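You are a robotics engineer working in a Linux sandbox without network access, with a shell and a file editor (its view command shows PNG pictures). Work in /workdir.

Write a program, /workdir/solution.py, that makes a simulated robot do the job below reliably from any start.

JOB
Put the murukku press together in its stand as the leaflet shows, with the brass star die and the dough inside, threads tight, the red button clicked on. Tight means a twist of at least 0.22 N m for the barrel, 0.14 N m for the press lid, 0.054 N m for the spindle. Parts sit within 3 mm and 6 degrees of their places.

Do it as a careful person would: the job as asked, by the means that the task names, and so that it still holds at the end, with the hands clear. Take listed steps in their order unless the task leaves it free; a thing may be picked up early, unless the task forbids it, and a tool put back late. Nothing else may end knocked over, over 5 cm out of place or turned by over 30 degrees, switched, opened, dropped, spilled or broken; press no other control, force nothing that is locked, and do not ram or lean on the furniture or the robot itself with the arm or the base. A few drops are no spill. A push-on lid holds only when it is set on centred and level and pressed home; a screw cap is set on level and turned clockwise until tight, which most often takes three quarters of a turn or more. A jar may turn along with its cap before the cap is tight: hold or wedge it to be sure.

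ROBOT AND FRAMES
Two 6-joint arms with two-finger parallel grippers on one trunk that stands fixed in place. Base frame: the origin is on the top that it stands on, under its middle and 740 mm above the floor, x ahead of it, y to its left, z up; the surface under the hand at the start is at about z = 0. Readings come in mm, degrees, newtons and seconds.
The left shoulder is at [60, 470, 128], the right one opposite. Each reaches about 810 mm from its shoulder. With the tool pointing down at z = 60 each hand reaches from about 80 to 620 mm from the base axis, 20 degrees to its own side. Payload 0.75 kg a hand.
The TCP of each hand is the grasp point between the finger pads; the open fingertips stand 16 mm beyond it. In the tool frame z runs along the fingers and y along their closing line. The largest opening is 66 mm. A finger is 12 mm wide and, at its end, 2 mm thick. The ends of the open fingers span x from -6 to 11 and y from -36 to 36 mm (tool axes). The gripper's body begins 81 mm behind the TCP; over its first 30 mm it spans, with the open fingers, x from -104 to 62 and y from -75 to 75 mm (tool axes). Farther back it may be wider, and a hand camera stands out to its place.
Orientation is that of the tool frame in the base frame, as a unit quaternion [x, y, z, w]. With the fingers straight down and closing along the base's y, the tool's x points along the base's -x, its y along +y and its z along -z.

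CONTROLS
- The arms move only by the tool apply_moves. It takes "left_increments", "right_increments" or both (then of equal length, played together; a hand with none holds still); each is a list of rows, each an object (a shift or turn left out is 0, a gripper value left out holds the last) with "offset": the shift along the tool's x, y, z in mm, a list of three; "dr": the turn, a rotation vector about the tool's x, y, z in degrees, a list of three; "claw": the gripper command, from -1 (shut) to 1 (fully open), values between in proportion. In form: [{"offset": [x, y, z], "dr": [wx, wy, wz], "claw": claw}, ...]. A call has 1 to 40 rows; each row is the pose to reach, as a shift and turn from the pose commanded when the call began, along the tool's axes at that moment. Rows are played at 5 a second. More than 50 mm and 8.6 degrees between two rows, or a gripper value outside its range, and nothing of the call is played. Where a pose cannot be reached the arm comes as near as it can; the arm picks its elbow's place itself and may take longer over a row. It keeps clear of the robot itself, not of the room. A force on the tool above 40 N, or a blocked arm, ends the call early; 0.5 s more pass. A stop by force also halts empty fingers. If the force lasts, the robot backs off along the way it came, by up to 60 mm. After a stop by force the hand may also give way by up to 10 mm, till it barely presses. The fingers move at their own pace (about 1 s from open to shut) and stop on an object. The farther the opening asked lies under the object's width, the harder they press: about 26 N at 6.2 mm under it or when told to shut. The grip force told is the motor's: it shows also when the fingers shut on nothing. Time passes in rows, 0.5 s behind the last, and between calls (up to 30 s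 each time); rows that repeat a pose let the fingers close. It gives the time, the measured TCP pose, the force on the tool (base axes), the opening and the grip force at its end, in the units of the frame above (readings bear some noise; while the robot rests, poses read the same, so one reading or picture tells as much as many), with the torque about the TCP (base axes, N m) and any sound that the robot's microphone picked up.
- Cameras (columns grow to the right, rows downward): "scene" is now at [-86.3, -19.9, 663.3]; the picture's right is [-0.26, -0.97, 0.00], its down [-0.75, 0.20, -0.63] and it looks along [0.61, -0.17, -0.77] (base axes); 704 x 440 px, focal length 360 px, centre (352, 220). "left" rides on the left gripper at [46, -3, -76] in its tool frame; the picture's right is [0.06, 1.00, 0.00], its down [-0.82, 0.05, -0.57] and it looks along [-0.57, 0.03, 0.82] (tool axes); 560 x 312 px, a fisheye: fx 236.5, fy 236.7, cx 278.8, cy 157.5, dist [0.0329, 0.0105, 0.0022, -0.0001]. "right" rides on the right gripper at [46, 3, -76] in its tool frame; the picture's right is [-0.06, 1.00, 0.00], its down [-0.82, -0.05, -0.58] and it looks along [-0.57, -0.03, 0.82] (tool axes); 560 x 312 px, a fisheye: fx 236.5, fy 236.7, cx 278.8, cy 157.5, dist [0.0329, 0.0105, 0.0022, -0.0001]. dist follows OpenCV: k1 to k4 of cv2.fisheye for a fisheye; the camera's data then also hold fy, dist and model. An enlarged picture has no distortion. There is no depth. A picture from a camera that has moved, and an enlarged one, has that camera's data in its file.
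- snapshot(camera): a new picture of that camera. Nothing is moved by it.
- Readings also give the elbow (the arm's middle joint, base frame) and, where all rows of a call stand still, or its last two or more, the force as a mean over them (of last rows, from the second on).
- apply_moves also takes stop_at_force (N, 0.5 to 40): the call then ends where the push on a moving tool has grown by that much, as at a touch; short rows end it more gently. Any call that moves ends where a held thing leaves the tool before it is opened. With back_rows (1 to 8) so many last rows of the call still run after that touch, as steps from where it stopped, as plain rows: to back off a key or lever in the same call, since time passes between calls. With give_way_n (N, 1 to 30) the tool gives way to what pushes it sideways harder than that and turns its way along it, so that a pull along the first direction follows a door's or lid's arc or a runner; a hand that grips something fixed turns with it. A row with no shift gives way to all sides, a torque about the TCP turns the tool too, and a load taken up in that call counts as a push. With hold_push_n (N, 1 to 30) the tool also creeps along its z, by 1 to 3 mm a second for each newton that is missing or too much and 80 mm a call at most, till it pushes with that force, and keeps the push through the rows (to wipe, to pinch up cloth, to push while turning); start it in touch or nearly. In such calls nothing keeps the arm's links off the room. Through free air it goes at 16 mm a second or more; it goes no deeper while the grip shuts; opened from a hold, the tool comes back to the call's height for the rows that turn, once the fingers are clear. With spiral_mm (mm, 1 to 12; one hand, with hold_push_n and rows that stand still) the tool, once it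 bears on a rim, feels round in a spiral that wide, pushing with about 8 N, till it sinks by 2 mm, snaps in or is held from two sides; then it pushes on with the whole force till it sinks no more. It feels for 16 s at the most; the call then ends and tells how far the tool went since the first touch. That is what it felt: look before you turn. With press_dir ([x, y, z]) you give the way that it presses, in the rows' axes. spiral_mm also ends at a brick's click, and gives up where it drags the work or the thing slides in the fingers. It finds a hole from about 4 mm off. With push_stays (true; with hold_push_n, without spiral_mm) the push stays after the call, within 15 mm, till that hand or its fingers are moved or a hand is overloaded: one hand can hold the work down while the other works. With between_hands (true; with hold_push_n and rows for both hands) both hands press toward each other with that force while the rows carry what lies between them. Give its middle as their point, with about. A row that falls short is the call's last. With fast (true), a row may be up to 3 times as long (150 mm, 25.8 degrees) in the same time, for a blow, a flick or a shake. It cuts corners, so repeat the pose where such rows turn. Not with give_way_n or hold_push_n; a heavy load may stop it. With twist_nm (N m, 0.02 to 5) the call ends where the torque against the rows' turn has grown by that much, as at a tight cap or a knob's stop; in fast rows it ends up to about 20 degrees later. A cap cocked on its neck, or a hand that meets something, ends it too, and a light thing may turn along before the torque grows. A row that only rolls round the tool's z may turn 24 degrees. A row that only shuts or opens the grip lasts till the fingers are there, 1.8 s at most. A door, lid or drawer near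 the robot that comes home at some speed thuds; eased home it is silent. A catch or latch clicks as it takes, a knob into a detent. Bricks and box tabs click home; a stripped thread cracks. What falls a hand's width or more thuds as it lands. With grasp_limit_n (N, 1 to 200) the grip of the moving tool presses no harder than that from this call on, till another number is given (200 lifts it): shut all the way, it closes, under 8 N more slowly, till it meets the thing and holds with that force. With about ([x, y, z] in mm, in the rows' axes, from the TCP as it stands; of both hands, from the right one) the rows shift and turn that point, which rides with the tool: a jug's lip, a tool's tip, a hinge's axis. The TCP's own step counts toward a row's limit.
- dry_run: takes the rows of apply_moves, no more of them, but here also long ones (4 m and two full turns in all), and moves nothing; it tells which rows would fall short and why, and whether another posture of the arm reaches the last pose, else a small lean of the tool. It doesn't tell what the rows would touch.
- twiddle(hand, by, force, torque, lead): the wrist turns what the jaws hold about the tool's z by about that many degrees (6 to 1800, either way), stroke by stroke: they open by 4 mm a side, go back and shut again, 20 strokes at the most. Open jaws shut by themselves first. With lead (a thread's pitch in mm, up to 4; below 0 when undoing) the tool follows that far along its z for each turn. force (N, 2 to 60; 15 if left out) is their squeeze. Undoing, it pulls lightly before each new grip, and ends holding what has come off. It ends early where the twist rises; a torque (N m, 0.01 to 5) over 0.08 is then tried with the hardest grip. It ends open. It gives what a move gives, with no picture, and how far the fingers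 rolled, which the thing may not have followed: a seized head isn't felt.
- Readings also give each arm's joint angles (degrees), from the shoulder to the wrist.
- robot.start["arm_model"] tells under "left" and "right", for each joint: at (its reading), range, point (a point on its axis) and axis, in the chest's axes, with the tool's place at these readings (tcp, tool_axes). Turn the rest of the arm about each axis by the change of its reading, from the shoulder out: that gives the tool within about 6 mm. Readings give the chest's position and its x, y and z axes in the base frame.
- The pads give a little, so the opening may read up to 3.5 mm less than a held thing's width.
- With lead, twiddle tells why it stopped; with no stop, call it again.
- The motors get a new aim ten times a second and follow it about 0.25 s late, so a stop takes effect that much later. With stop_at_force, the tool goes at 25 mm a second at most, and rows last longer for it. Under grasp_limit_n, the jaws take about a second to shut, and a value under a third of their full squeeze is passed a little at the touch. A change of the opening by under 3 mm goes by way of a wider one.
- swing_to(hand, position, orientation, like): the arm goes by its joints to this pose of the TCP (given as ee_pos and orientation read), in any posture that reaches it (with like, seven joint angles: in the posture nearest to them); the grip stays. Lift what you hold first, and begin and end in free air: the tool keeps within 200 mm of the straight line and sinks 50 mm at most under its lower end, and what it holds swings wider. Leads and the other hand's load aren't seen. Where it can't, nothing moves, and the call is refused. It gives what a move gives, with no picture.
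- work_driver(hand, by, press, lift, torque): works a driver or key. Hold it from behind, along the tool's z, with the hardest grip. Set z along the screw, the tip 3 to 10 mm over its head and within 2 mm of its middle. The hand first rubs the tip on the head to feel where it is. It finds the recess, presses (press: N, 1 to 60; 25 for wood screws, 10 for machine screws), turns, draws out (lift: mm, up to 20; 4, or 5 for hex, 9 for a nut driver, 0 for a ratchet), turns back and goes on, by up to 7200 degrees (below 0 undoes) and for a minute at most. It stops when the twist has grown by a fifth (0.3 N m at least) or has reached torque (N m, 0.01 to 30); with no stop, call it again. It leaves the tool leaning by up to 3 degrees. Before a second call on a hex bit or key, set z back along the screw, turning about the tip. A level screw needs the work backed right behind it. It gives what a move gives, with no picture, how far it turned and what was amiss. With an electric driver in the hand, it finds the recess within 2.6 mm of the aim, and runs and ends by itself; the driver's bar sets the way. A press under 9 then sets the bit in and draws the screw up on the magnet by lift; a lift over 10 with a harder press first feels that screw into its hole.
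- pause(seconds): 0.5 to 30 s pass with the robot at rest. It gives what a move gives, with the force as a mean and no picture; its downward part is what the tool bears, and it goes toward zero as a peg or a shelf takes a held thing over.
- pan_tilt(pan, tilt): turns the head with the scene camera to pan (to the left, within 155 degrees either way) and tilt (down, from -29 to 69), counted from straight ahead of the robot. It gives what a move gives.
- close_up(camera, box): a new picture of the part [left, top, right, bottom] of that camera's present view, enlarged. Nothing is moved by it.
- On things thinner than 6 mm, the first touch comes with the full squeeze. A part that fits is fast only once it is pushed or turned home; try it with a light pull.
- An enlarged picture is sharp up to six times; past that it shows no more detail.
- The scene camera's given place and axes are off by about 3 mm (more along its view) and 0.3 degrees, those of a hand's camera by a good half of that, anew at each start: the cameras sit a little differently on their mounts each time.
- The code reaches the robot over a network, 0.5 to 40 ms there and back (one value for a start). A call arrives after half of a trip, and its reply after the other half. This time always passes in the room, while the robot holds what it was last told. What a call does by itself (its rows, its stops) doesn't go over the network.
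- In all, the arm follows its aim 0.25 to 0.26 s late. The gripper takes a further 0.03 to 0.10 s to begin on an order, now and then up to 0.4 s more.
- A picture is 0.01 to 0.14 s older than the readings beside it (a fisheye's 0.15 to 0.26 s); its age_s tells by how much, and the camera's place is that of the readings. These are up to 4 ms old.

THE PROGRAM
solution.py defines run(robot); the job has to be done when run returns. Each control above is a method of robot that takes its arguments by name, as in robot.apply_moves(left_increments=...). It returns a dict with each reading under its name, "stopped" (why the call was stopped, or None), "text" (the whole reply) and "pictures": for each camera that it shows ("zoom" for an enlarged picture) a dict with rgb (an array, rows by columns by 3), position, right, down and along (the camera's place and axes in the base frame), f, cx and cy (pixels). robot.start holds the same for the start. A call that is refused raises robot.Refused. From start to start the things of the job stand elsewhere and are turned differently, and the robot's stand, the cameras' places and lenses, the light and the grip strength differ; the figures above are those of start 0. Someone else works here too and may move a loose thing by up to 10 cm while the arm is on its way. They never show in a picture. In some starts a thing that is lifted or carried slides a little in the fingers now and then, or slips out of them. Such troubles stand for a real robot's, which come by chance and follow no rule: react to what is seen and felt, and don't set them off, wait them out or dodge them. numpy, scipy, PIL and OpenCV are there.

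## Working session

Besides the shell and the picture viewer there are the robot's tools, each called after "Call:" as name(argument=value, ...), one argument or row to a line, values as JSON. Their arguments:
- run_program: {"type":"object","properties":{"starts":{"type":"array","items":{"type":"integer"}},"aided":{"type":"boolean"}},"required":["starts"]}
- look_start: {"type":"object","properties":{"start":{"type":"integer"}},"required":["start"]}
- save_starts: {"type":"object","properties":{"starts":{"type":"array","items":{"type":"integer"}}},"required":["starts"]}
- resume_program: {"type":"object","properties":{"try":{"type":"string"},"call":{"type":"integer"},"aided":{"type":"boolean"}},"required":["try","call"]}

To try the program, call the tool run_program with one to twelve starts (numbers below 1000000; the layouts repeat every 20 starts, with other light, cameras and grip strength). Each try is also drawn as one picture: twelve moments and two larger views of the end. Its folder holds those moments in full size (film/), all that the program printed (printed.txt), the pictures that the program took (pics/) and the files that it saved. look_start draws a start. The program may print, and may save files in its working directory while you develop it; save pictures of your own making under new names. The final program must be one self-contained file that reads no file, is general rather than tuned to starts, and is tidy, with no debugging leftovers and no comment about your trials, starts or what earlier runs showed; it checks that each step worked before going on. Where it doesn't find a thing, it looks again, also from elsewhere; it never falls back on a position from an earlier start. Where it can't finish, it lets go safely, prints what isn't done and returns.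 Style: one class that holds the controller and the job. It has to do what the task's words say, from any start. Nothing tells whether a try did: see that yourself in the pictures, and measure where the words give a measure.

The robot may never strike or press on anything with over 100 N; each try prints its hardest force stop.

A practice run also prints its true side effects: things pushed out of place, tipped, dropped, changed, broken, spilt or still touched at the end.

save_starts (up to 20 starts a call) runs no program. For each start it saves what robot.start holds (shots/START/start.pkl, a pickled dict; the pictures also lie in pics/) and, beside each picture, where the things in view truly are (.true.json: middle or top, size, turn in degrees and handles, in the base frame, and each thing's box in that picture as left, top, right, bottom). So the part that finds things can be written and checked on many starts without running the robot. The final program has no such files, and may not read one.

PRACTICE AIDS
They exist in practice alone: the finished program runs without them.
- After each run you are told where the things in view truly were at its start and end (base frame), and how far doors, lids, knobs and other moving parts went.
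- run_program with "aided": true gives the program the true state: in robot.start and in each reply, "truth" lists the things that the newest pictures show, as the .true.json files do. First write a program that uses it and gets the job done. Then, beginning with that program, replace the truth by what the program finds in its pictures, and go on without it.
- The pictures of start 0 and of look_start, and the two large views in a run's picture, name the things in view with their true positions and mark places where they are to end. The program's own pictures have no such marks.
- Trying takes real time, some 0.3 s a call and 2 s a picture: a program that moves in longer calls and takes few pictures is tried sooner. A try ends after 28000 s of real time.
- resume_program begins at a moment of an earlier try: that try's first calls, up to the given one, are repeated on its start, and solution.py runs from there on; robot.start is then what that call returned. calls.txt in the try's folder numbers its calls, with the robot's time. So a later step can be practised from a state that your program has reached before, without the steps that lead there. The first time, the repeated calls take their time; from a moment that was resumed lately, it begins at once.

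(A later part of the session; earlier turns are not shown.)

Call:
run_program(
  starts=[26,29,30,32,35,37,39,40,45,51],
  aided=true,
)

```text
start 26: the program ran to its end; ended at 1014 s after 671 calls; force stops 0; side effects: none; picture: runs/024_start26/film.png
truly, at the start (base frame, mm): die cup middle [344.0, 296.0, 24.0], turned -146.0 degrees; star die middle [425.0, 280.0, 26.0], turned -90.0 degrees; dough roll middle [478.0, -129.0, 42.0], turned -131.0 degrees; piston middle [199.0, 23.0, 28.0], turned -176.0 degrees; press crank middle [292.0, -191.0, 36.0], turned -19.0 degrees; barrel middle [227.0, 124.0, 60.0], turned -178.0 degrees; press lid middle [226.0, -49.0, 26.0], turned 159.0 degrees; spindle middle [415.0, -220.0, 59.0], turned -90.0 degrees; end button middle [209.0, -143.0, 20.0], turned -14.0 degrees; iron stand middle [395.0, 30.0, 26.0], turned -90.0 degrees; ribbon die middle [425.0, 200.0, 26.0], turned -90.0 degrees; press board middle [460.0, 30.0, 19.0], turned -90.0 degrees; sev die middle [425.0, 360.0, 26.0], turned -90.0 degrees; leaflet middle [628.0, 230.0, 145.0], turned -90.0 degrees
truly, at the end (base frame, mm): die cup middle [395.0, 30.0, 42.0], turned -153.0 degrees; press crank middle [404.0, -2.0, 238.0], turned -74.0 degrees; barrel middle [395.0, 30.0, 93.0], turned -179.0 degrees; press lid middle [395.0, 30.0, 145.0], turned 134.0 degrees; spindle middle [395.0, 30.0, 190.0], turned -74.0 degrees; end button middle [395.0, 30.0, 235.0], turned -1.0 degrees; sev die middle [425.0, 360.0, 26.0], turned -90.0 degrees; ribbon die middle [425.0, 200.0, 26.0], turned -90.0 degrees; leaflet middle [628.0, 230.0, 145.0], turned -90.0 degrees

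start 29: the program ran to its end; ended at 1135 s after 773 calls; force stops 0; side effects: none; picture: runs/024_start29/film.png
truly, at the start (base frame, mm): die cup middle [244.0, 167.0, 24.0], turned 94.0 degrees; star die middle [425.0, 330.0, 26.0], turned -90.0 degrees; dough roll middle [507.0, -246.0, 42.0], turned -151.0 degrees; piston middle [359.0, -80.0, 28.0], turned 5.0 degrees; press crank middle [487.0, -58.0, 36.0], turned 89.0 degrees; barrel middle [303.0, 391.0, 60.0], turned 70.0 degrees; press lid middle [208.0, -194.0, 26.0], turned 81.0 degrees; spindle middle [415.0, -170.0, 59.0], turned -90.0 degrees; end button middle [240.0, 6.0, 20.0], turned -104.0 degrees; iron stand middle [395.0, 80.0, 26.0], turned -90.0 degrees; press board middle [460.0, 80.0, 19.0], turned -90.0 degrees; ribbon die middle [425.0, 250.0, 26.0], turned -90.0 degrees; leaflet middle [628.0, 280.0, 145.0], turned -90.0 degrees; sev die middle [425.0, 410.0, 26.0], turned -90.0 degrees
truly, at the end (base frame, mm): die cup middle [395.0, 80.0, 42.0], turned 88.0 degrees; press crank middle [416.0, 54.0, 238.0], turned -51.0 degrees; barrel middle [395.0, 80.0, 93.0], turned 25.0 degrees; press lid middle [395.0, 80.0, 145.0], turned 115.0 degrees; spindle middle [395.0, 80.0, 190.0], turned -50.0 degrees; end button middle [395.0, 80.0, 235.0], turned -90.0 degrees; sev die middle [425.0, 410.0, 26.0], turned -90.0 degrees; ribbon die middle [425.0, 250.0, 26.0], turned -90.0 degrees; leaflet middle [628.0, 280.0, 145.0], turned -90.0 degrees

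start 30: the program ran to its end; ended at 1448 s after 876 calls; force stops 0; side effects: none; picture: runs/024_start30/film.png
truly, at the start (base frame, mm): die cup middle [196.0, 163.0, 24.0], turned 74.0 degrees; star die middle [425.0, 330.0, 26.0], turned -90.0 degrees; dough roll middle [260.0, -21.0, 42.0], turned -158.0 degrees; piston middle [239.0, -249.0, 28.0], turned -88.0 degrees; press crank middle [467.0, -204.0, 36.0], turned 81.0 degrees; barrel middle [331.0, 340.0, 60.0], turned -56.0 degrees; press lid middle [293.0, -159.0, 26.0], turned -179.0 degrees; spindle middle [415.0, -170.0, 59.0], turned -90.0 degrees; end button middle [199.0, -136.0, 20.0], turned -123.0 degrees; iron stand middle [395.0, 80.0, 26.0], turned -90.0 degrees; press board middle [460.0, 80.0, 19.0], turned -90.0 degrees; ribbon die middle [425.0, 250.0, 26.0], turned -90.0 degrees; leaflet middle [628.0, 280.0, 145.0], turned -90.0 degrees; sev die middle [425.0, 410.0, 26.0], turned -90.0 degrees
truly, at the end (base frame, mm): die cup middle [395.0, 80.0, 42.0], turned 88.0 degrees; press crank middle [418.0, 56.0, 238.0], turned -46.0 degrees; barrel middle [395.0, 80.0, 93.0], turned -107.0 degrees; press lid middle [395.0, 80.0, 145.0], turned -149.0 degrees; spindle middle [395.0, 80.0, 190.0], turned -46.0 degrees; end button middle [395.0, 80.0, 235.0], turned -95.0 degrees; sev die middle [425.0, 410.0, 26.0], turned -90.0 degrees; ribbon die middle [425.0, 250.0, 26.0], turned -90.0 degrees; leaflet middle [628.0, 280.0, 145.0], turned -90.0 degrees

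start 32: the program ran to its end; ended at 970 s after 620 calls; force stops 0; side effects: none; picture: runs/024_start32/film.png
truly, at the start (base frame, mm): die cup middle [258.0, 55.0, 24.0], turned 41.0 degrees; star die middle [425.0, 330.0, 26.0], turned -90.0 degrees; dough roll middle [346.0, -98.0, 42.0], turned 95.0 degrees; piston middle [220.0, -211.0, 28.0], turned 76.0 degrees; press crank middle [205.0, -118.0, 36.0], turned 68.0 degrees; barrel middle [294.0, 313.0, 60.0], turned 69.0 degrees; press lid middle [482.0, -119.0, 26.0], turned -164.0 degrees; spindle middle [415.0, -170.0, 59.0], turned -90.0 degrees; end button middle [536.0, -236.0, 20.0], turned -33.0 degrees; iron stand middle [395.0, 80.0, 26.0], turned -90.0 degrees; press board middle [460.0, 80.0, 19.0], turned -90.0 degrees; ribbon die middle [425.0, 250.0, 26.0], turned -90.0 degrees; leaflet middle [628.0, 280.0, 145.0], turned -90.0 degrees; sev die middle [425.0, 410.0, 26.0], turned -90.0 degrees
truly, at the end (base frame, mm): die cup middle [395.0, 80.0, 42.0], turned 27.0 degrees; press crank middle [413.0, 52.0, 238.0], turned -57.0 degrees; barrel middle [395.0, 80.0, 93.0], turned 39.0 degrees; press lid middle [395.0, 80.0, 145.0], turned -166.0 degrees; spindle middle [395.0, 80.0, 190.0], turned -57.0 degrees; end button middle [395.0, 80.0, 235.0], turned -93.0 degrees; sev die middle [425.0, 410.0, 26.0], turned -90.0 degrees; ribbon die middle [425.0, 250.0, 26.0], turned -90.0 degrees; leaflet middle [628.0, 280.0, 145.0], turned -90.0 degrees

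start 35: the program ran to its end; ended at 1071 s after 734 calls; force stops 0; side effects: none; picture: runs/024_start35/film.png
truly, at the start (base frame, mm): die cup middle [212.0, 224.0, 24.0], turned 82.0 degrees; star die middle [425.0, 330.0, 26.0], turned -90.0 degrees; dough roll middle [233.0, 23.0, 42.0], turned 81.0 degrees; piston middle [428.0, -327.0, 28.0], turned 1.0 degrees; press crank middle [286.0, -286.0, 36.0], turned -41.0 degrees; barrel middle [218.0, 373.0, 60.0], turned 37.0 degrees; press lid middle [517.0, -70.0, 26.0], turned 81.0 degrees; spindle middle [415.0, -170.0, 59.0], turned -90.0 degrees; end button middle [493.0, -180.0, 20.0], turned -130.0 degrees; iron stand middle [395.0, 80.0, 26.0], turned -90.0 degrees; press board middle [460.0, 80.0, 19.0], turned -90.0 degrees; ribbon die middle [425.0, 250.0, 26.0], turned -90.0 degrees; leaflet middle [628.0, 280.0, 145.0], turned -90.0 degrees; sev die middle [425.0, 410.0, 26.0], turned -90.0 degrees
truly, at the end (base frame, mm): die cup middle [395.0, 80.0, 42.0], turned 87.0 degrees; press crank middle [412.0, 51.0, 238.0], turned -60.0 degrees; barrel middle [395.0, 80.0, 93.0], turned 5.0 degrees; press lid middle [395.0, 80.0, 145.0], turned 80.0 degrees; spindle middle [395.0, 80.0, 190.0], turned -60.0 degrees; end button middle [395.0, 80.0, 235.0], turned 160.0 degrees; sev die middle [425.0, 410.0, 26.0], turned -90.0 degrees; ribbon die middle [425.0, 250.0, 26.0], turned -90.0 degrees; leaflet middle [628.0, 280.0, 145.0], turned -90.0 degrees

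start 37: the program ran to its end; ended at 1000 s after 641 calls; force stops 0; side effects: none; picture: runs/024_start37/film.png
truly, at the start (base frame, mm): die cup middle [202.0, -59.0, 24.0], turned 104.0 degrees; star die middle [425.0, 330.0, 26.0], turned -90.0 degrees; dough roll middle [349.0, -97.0, 42.0], turned -143.0 degrees; piston middle [263.0, -134.0, 28.0], turned -130.0 degrees; press crank middle [449.0, -338.0, 36.0], turned -20.0 degrees; barrel middle [258.0, 150.0, 60.0], turned 33.0 degrees; press lid middle [500.0, -97.0, 26.0], turned 131.0 degrees; spindle middle [415.0, -170.0, 59.0], turned -90.0 degrees; end button middle [306.0, -295.0, 20.0], turned 104.0 degrees; sev die middle [425.0, 410.0, 26.0], turned -90.0 degrees; ribbon die middle [425.0, 250.0, 26.0], turned -90.0 degrees; leaflet middle [628.0, 280.0, 145.0], turned -90.0 degrees
truly, at the end (base frame, mm): die cup middle [395.0, 80.0, 42.0], turned 147.0 degrees; press crank middle [414.0, 54.0, 238.0], turned -53.0 degrees; barrel middle [395.0, 80.0, 93.0], turned 35.0 degrees; press lid middle [395.0, 80.0, 145.0], turned 145.0 degrees; spindle middle [395.0, 80.0, 190.0], turned -53.0 degrees; end button middle [395.0, 80.0, 235.0], turned 48.0 degrees; sev die middle [425.0, 410.0, 26.0], turned -90.0 degrees; ribbon die middle [425.0, 250.0, 26.0], turned -90.0 degrees; leaflet middle [628.0, 280.0, 145.0], turned -90.0 degrees

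start 39: the program ran to its end; ended at 1027 s after 710 calls; force stops 0; side effects: none; picture: runs/024_start39/film.png
truly, at the start (base frame, mm): die cup middle [261.0, 56.0, 24.0], turned 13.0 degrees; star die middle [425.0, 330.0, 26.0], turned -90.0 degrees; dough roll middle [349.0, -136.0, 42.0], turned -152.0 degrees; piston middle [525.0, -12.0, 28.0], turned 26.0 degrees; press crank middle [371.0, -313.0, 36.0], turned -51.0 degrees; barrel middle [198.0, 227.0, 60.0], turned -171.0 degrees; press lid middle [494.0, -119.0, 26.0], turned -151.0 degrees; spindle middle [415.0, -170.0, 59.0], turned -90.0 degrees; end button middle [290.0, -6.0, 20.0], turned 137.0 degrees; iron stand middle [395.0, 80.0, 26.0], turned -90.0 degrees; press board middle [460.0, 80.0, 19.0], turned -90.0 degrees; ribbon die middle [425.0, 250.0, 26.0], turned -90.0 degrees; leaflet middle [628.0, 280.0, 145.0], turned -90.0 degrees; sev die middle [425.0, 410.0, 26.0], turned -90.0 degrees
truly, at the end (base frame, mm): die cup middle [395.0, 80.0, 42.0], turned 27.0 degrees; press crank middle [414.0, 53.0, 238.0], turned -55.0 degrees; barrel middle [395.0, 80.0, 93.0], turned 178.0 degrees; press lid middle [395.0, 80.0, 145.0], turned -175.0 degrees; spindle middle [395.0, 80.0, 190.0], turned -55.0 degrees; end button middle [395.0, 80.0, 235.0], turned 157.0 degrees; sev die middle [425.0, 410.0, 26.0], turned -90.0 degrees; ribbon die middle [425.0, 250.0, 26.0], turned -90.0 degrees; leaflet middle [628.0, 280.0, 145.0], turned -90.0 degrees

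start 40: the program ran to its end; ended at 433 s after 300 calls; force stops 0; side effects: none; picture: runs/024_start40/film.png
truly, at the start (base frame, mm): die cup middle [280.0, 38.0, 24.0], turned -2.0 degrees; star die middle [425.0, 280.0, 26.0], turned -90.0 degrees; dough roll middle [395.0, -282.0, 42.0], turned 179.0 degrees; piston middle [196.0, -62.0, 28.0], turned 110.0 degrees; press crank middle [175.0, -263.0, 18.0], turned 122.0 degrees; barrel middle [352.0, 218.0, 60.0], turned 50.0 degrees; press lid middle [331.0, -203.0, 26.0], turned 109.0 degrees; spindle middle [415.0, -220.0, 59.0], turned -90.0 degrees; end button middle [295.0, -67.0, 20.0], turned 25.0 degrees; sev die middle [425.0, 360.0, 26.0], turned -90.0 degrees; ribbon die middle [425.0, 200.0, 26.0], turned -90.0 degrees; leaflet middle [628.0, 230.0, 145.0], turned -90.0 degrees; iron stand middle [395.0, 30.0, 26.0], turned -90.0 degrees; press board middle [460.0, 30.0, 19.0], turned -90.0 degrees
truly, at the end (base frame, mm): die cup middle [395.0, 30.0, 42.0], turned 27.0 degrees; piston middle [185.0, -63.0, 24.0], turned 104.0 degrees; press crank middle [174.0, -263.0, 18.0], turned 121.0 degrees; barrel middle [395.0, 30.0, 93.0], turned 29.0 degrees; press lid middle [331.0, -203.0, 26.0], turned 109.0 degrees; spindle middle [415.0, -220.0, 59.0], turned -90.0 degrees; end button middle [295.0, -67.0, 20.0], turned 25.0 degrees; sev die middle [425.0, 360.0, 26.0], turned -90.0 degrees; ribbon die middle [425.0, 200.0, 26.0], turned -90.0 degrees; leaflet middle [628.0, 230.0, 145.0], turned -90.0 degrees

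start 45: the program ran to its end; ended at 1015 s after 672 calls; force stops 0; side effects: none; picture: runs/024_start45/film.png
truly, at the start (base frame, mm): die cup middle [204.0, 14.0, 24.0], turned -179.0 degrees; star die middle [425.0, 330.0, 26.0], turned -90.0 degrees; dough roll middle [222.0, -140.0, 42.0], turned 58.0 degrees; piston middle [472.0, -348.0, 28.0], turned 84.0 degrees; press crank middle [513.0, -133.0, 36.0], turned 71.0 degrees; barrel middle [321.0, 400.0, 60.0], turned 14.0 degrees; press lid middle [525.0, 11.0, 26.0], turned -50.0 degrees; spindle middle [415.0, -170.0, 59.0], turned -90.0 degrees; end button middle [294.0, 14.0, 20.0], turned 63.0 degrees; iron stand middle [395.0, 80.0, 26.0], turned -90.0 degrees; press board middle [460.0, 80.0, 19.0], turned -90.0 degrees; ribbon die middle [425.0, 250.0, 26.0], turned -90.0 degrees; leaflet middle [628.0, 280.0, 145.0], turned -90.0 degrees; sev die middle [425.0, 410.0, 26.0], turned -90.0 degrees
truly, at the end (base frame, mm): die cup middle [395.0, 80.0, 42.0], turned -153.0 degrees; press crank middle [413.0, 52.0, 238.0], turned -56.0 degrees; barrel middle [395.0, 80.0, 93.0], turned -24.0 degrees; press lid middle [395.0, 80.0, 145.0], turned -39.0 degrees; spindle middle [395.0, 80.0, 190.0], turned -56.0 degrees; end button middle [395.0, 80.0, 235.0], turned 87.0 degrees; sev die middle [425.0, 410.0, 26.0], turned -90.0 degrees; ribbon die middle [425.0, 250.0, 26.0], turned -90.0 degrees; leaflet middle [628.0, 280.0, 145.0], turned -90.0 degrees

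start 51: the program ran to its end; ended at 987 s after 643 calls; force stops 0; side effects: none; picture: runs/024_start51/film.png
truly, at the start (base frame, mm): die cup middle [200.0, 291.0, 24.0], turned -22.0 degrees; star die middle [425.0, 330.0, 26.0], turned -90.0 degrees; dough roll middle [249.0, 92.0, 42.0], turned 148.0 degrees; piston middle [479.0, -331.0, 28.0], turned 155.0 degrees; press crank middle [283.0, -273.0, 36.0], turned 85.0 degrees; barrel middle [138.0, 240.0, 24.0], turned 88.0 degrees; press lid middle [298.0, -89.0, 28.0], turned 36.0 degrees; spindle middle [415.0, -170.0, 59.0], turned -90.0 degrees; end button middle [380.0, -21.0, 20.0], turned -152.0 degrees; iron stand middle [395.0, 80.0, 26.0], turned -90.0 degrees; ribbon die middle [425.0, 250.0, 26.0], turned -90.0 degrees; press board middle [460.0, 80.0, 19.0], turned -90.0 degrees; leaflet middle [628.0, 280.0, 145.0], turned -90.0 degrees; sev die middle [425.0, 410.0, 26.0], turned -90.0 degrees
truly, at the end (base frame, mm): die cup middle [395.0, 80.0, 42.0], turned -32.0 degrees; press crank middle [415.0, 53.0, 238.0], turned -53.0 degrees; barrel middle [395.0, 80.0, 93.0], turned -159.0 degrees; press lid middle [395.0, 80.0, 145.0], turned 8.0 degrees; spindle middle [395.0, 80.0, 190.0], turned -60.0 degrees; end button middle [395.0, 80.0, 235.0], turned 147.0 degrees; sev die middle [425.0, 410.0, 26.0], turned -90.0 degrees; ribbon die middle [425.0, 250.0, 26.0], turned -90.0 degrees; leaflet middle [628.0, 280.0, 145.0], turned -90.0 degrees
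```

```bash
cd /workdir && ls runs | tail -15 && cat runs/024_start40/log.txt | head -150 && cat tmp/mem.txt | tail -5
```

```text
023_start28
023_start31
023_start33
023_start34
023_start36
024_start26
024_start29
024_start30
024_start32
024_start35
024_start37
024_start39
024_start40
024_start45
024_start51
start 40
c12 t10 v1 survey cpu 36 stand [395.1 27.2 12.1] tilt -0.0,0.0 yaw 30 T[395.0, 30.0] z[12.0, 40.0] y-90 t0 | cup [280.  35.  12.] | star die [424. 277.  24.] | barrel [352. 216.  12.] | dough [ 398. -287.   10.] | piston [199.4 -65.8 11.2] tilt -28.4,4.3 yaw -101 | lid [ 332. -207.   12.] | spindle [ 416. -224.   12.] | crank [209.7 -278.0 23.5] tilt -48.6,-30.3 yaw 122 | button [295. -70.  12.]
c17 t44 v3 PLAN cup direct 3.80 left [52. 37. 65.  1. 68. -8.] pitch 10
c43 t77 v10 took F[-0.6, 0.6, -6.0] Mz-0.05 w53.6 [278.5 38.0 45.8] tilt 0.4,-0.4 yaw -2  cup:T[279.0, 41.0] z[43.0, 68.0] y-2 t0
c66 t101 v14 fed F[0.7, -1.3, 0.8] Mz0.13 w53.6 [395.6 26.6 32.0] tilt 0.1,0.1 yaw 30  cup:T[395.0, 30.0] z[33.0, 58.0] y29 t1
c73 t108 v15 CHECK cup (array([-0.1, -0.5, -1. ]), np.float64(0.1)) T[395.0, 30.0] z[30.0, 54.0] y29 t0
c73 t108 v15 PLAN star die direct 2.96 left [52. 37. 65.  1. 68. -8.] pitch 10
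c88 t129 v19 took F[-0.3, 0.3, -5.2] Mz0.06 w44.8 [425.1 279.7 56.1] tilt 0.0,-0.2 yaw 0  star die:T[424.0, 281.0] z[57.0, 60.0] y-90 t0
c103 t146 v22 CHECK star die (array([ 1. , -1. , -2.3]), np.float64(0.4)) T[395.0, 31.0] z[43.0, 46.0] y-151 t0
c103 t146 v22 PLAN barrel direct 1.92 left [53. 35. 53. -1. 82.  3.] pitch 10
c115 t164 v25 took F[0.5, 0.0, -6.8] Mz-0.04 w47.4 [348.0 217.7 47.1] tilt 0.9,-0.7 yaw 0  barrel:T[350.0, 219.0] z[45.0, 140.0] y50 t0
c156 t206 v32 fed F[2.1, -3.5, 4.7] Mz0.03 w47.6 [394.9 27.1 52.3] tilt 0.1,-0.2 yaw -10  barrel:T[394.0, 30.0] z[52.0, 147.0] y40 t0
c162 t211 v33 CHECK barrel (array([-1. ,  0.9,  1.7]), np.float64(0.6)) T[394.0, 30.0] z[52.0, 147.0] y40 t0
c188 t248 v38   stroke 289 0.00/1 F[5.4, -5.4, -2.2] Mz0.12 w46.8 [397.4 26.8 118.2] tilt 0.1,-0.3 yaw 168  barrel:T[395.0, 30.0] z[51.0, 146.0] y111 t0
c194 t268 v39   stroke 578 0.00/1 F[8.7, -11.8, 3.1] Mz0.18 w46.9 [397.7 27.3 119.9] tilt 0.0,-0.1 yaw 168  barrel:T[394.0, 30.0] z[49.0, 144.0] y-178 t1
c211 t296 v42   stroke 866 0.00/1 F[2.8, -1.8, 1.6] Mz0.12 w47.4 [397.8 26.6 116.0] tilt 0.0,-0.1 yaw 168  barrel:T[395.0, 30.0] z[47.0, 142.0] y-108 t0
c224 t321 v43   stroke 1090 0.42/8 F[7.6, -9.8, 4.3] Mz0.42 w47.5 [397.3 29.9 113.5] tilt -0.1,-0.1 yaw -127  barrel:T[395.0, 30.0] z[46.0, 141.0] y29 t0
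c231 t328 v44 CHECK barrel (array([0.1, 0.5, 0.6]), np.float64(0.7)) T[395.0, 30.0] z[46.0, 141.0] y29 t0
c231 t328 v44 PLAN dough direct 2.00 right [55. 29. 57.  3. 64. -5.] pitch 30
c251 t361 v49 took F[1.0, -0.3, -5.8] Mz0.04 w37.0 [396.1 -286.5 42.7] tilt 0.8,0.5 yaw -1  dough:T[394.0, -283.0] z[44.0, 105.0] y179 t1
c267 t381 v52 fed F[-4.7, -7.8, -3.2] Mz-0.06 w37.0 [395.0 30.1 98.4] tilt -0.6,-1.7 yaw 20  dough:T[393.0, 29.0] z[99.0, 160.0] y-160 t1
c274 t388 v53 CHECK dough (array([-0.6, -0.8, -1.6]), np.float64(2.8)) T[394.0, 28.0] z[46.0, 106.0] y-163 t0
c274 t388 v53 PLAN piston direct 2.94 left [53. 36. 46. -1. 88.  3.] pitch 10
c288 t418 v56 TROUBLE RuntimeError('the piston is not where it was') ['fit:1628', 'put_in:1442', 'take:1344', 'look:1067']
the piston is not where it was
c288 t418 v56 recover [(None, 38.0), (None, 65.9)]
c300 t433 v57 survey cpu 110 stand [395.1 27.2 12.1] tilt -0.0,0.0 yaw 30 T[395.0, 30.0] z[12.0, 40.0] y-90 t0 | piston [185.3 -65.5 24.4] tilt 44.9,2.0 yaw 89 | lid [ 332. -207.   12.] | spindle [ 416. -224.   12.] | crank [210.4 -277.4 22.5] tilt -47.4,-31.4 yaw 123 | button [296. -70.  12.]
c300 t433 v57 TROUBLE RuntimeError('there is no way to grip the piston') ['fit:1628', 'put_in:1441', 'plan_bringing:1307']
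there is no way to grip the piston
c300 t433 v57 recover [(None, 66.0), (None, 65.9)]
c300 t433 v57 TROUBLE RuntimeError('there is no way to grip the piston') ['fit:1628', 'put_in:1441', 'plan_bringing:1307']
there is no way to grip the piston
c300 t433 v57 recover [(None, 66.0), (None, 65.9)]
c300 t433 v57 TROUBLE RuntimeError('there is no way to grip the piston') ['fit:1628', 'put_in:1441', 'plan_bringing:1307']
there is no way to grip the piston
c300 t433 v57 recover [(None, 66.0), (None, 65.9)]
c300 t433 v57 TROUBLE RuntimeError('there is no way to grip the piston') ['fit:1628', 'put_in:1441', 'plan_bringing:1307']
there is no way to grip the piston
c300 t433 v57 recover [(None, 66.0), (None, 65.9)]
c300 t433 v57 TROUBLE RuntimeError('there is no way to grip the piston') ['fit:1628', 'put_in:1441', 'plan_bringing:1307']
there is no way to grip the piston
c300 t433 v57 recover [(None, 66.0), (None, 65.9)]
c300 t433 v57 TROUBLE RuntimeError('there is no way to grip the piston') ['fit:1628', 'put_in:1441', 'plan_bringing:1307']
there is no way to grip the piston
c300 t433 v57 recover [(None, 66.0), (None, 65.9)]
c300 t433 v57 TROUBLE RuntimeError('there is no way to grip the piston') ['fit:1628', 'put_in:1441', 'plan_bringing:1307']
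there is no way to grip the piston
Not done: piston, lid, spindle, crank, button
c300 t433 v57 END cpu 118
02:40:45 Mem: 3987 405 2883 13 950 3581
02:40:55 Mem: 3987 390 2909 13 939 3596
02:41:05 Mem: 3987 387 2937 13 914 3599
02:41:15 Mem: 3987 370 3020 13 849 3616
02:41:25 Mem: 3987 377 3038 13 824 3609
```

```bash
cd /workdir; wc -l press.py; cat dev/sol_dev.py
```

```text
1685 press.py
import sys; sys.path.insert(0,'/workdir/dev')
from hooks import *
def run(robot):
    Dev(robot).run()
```

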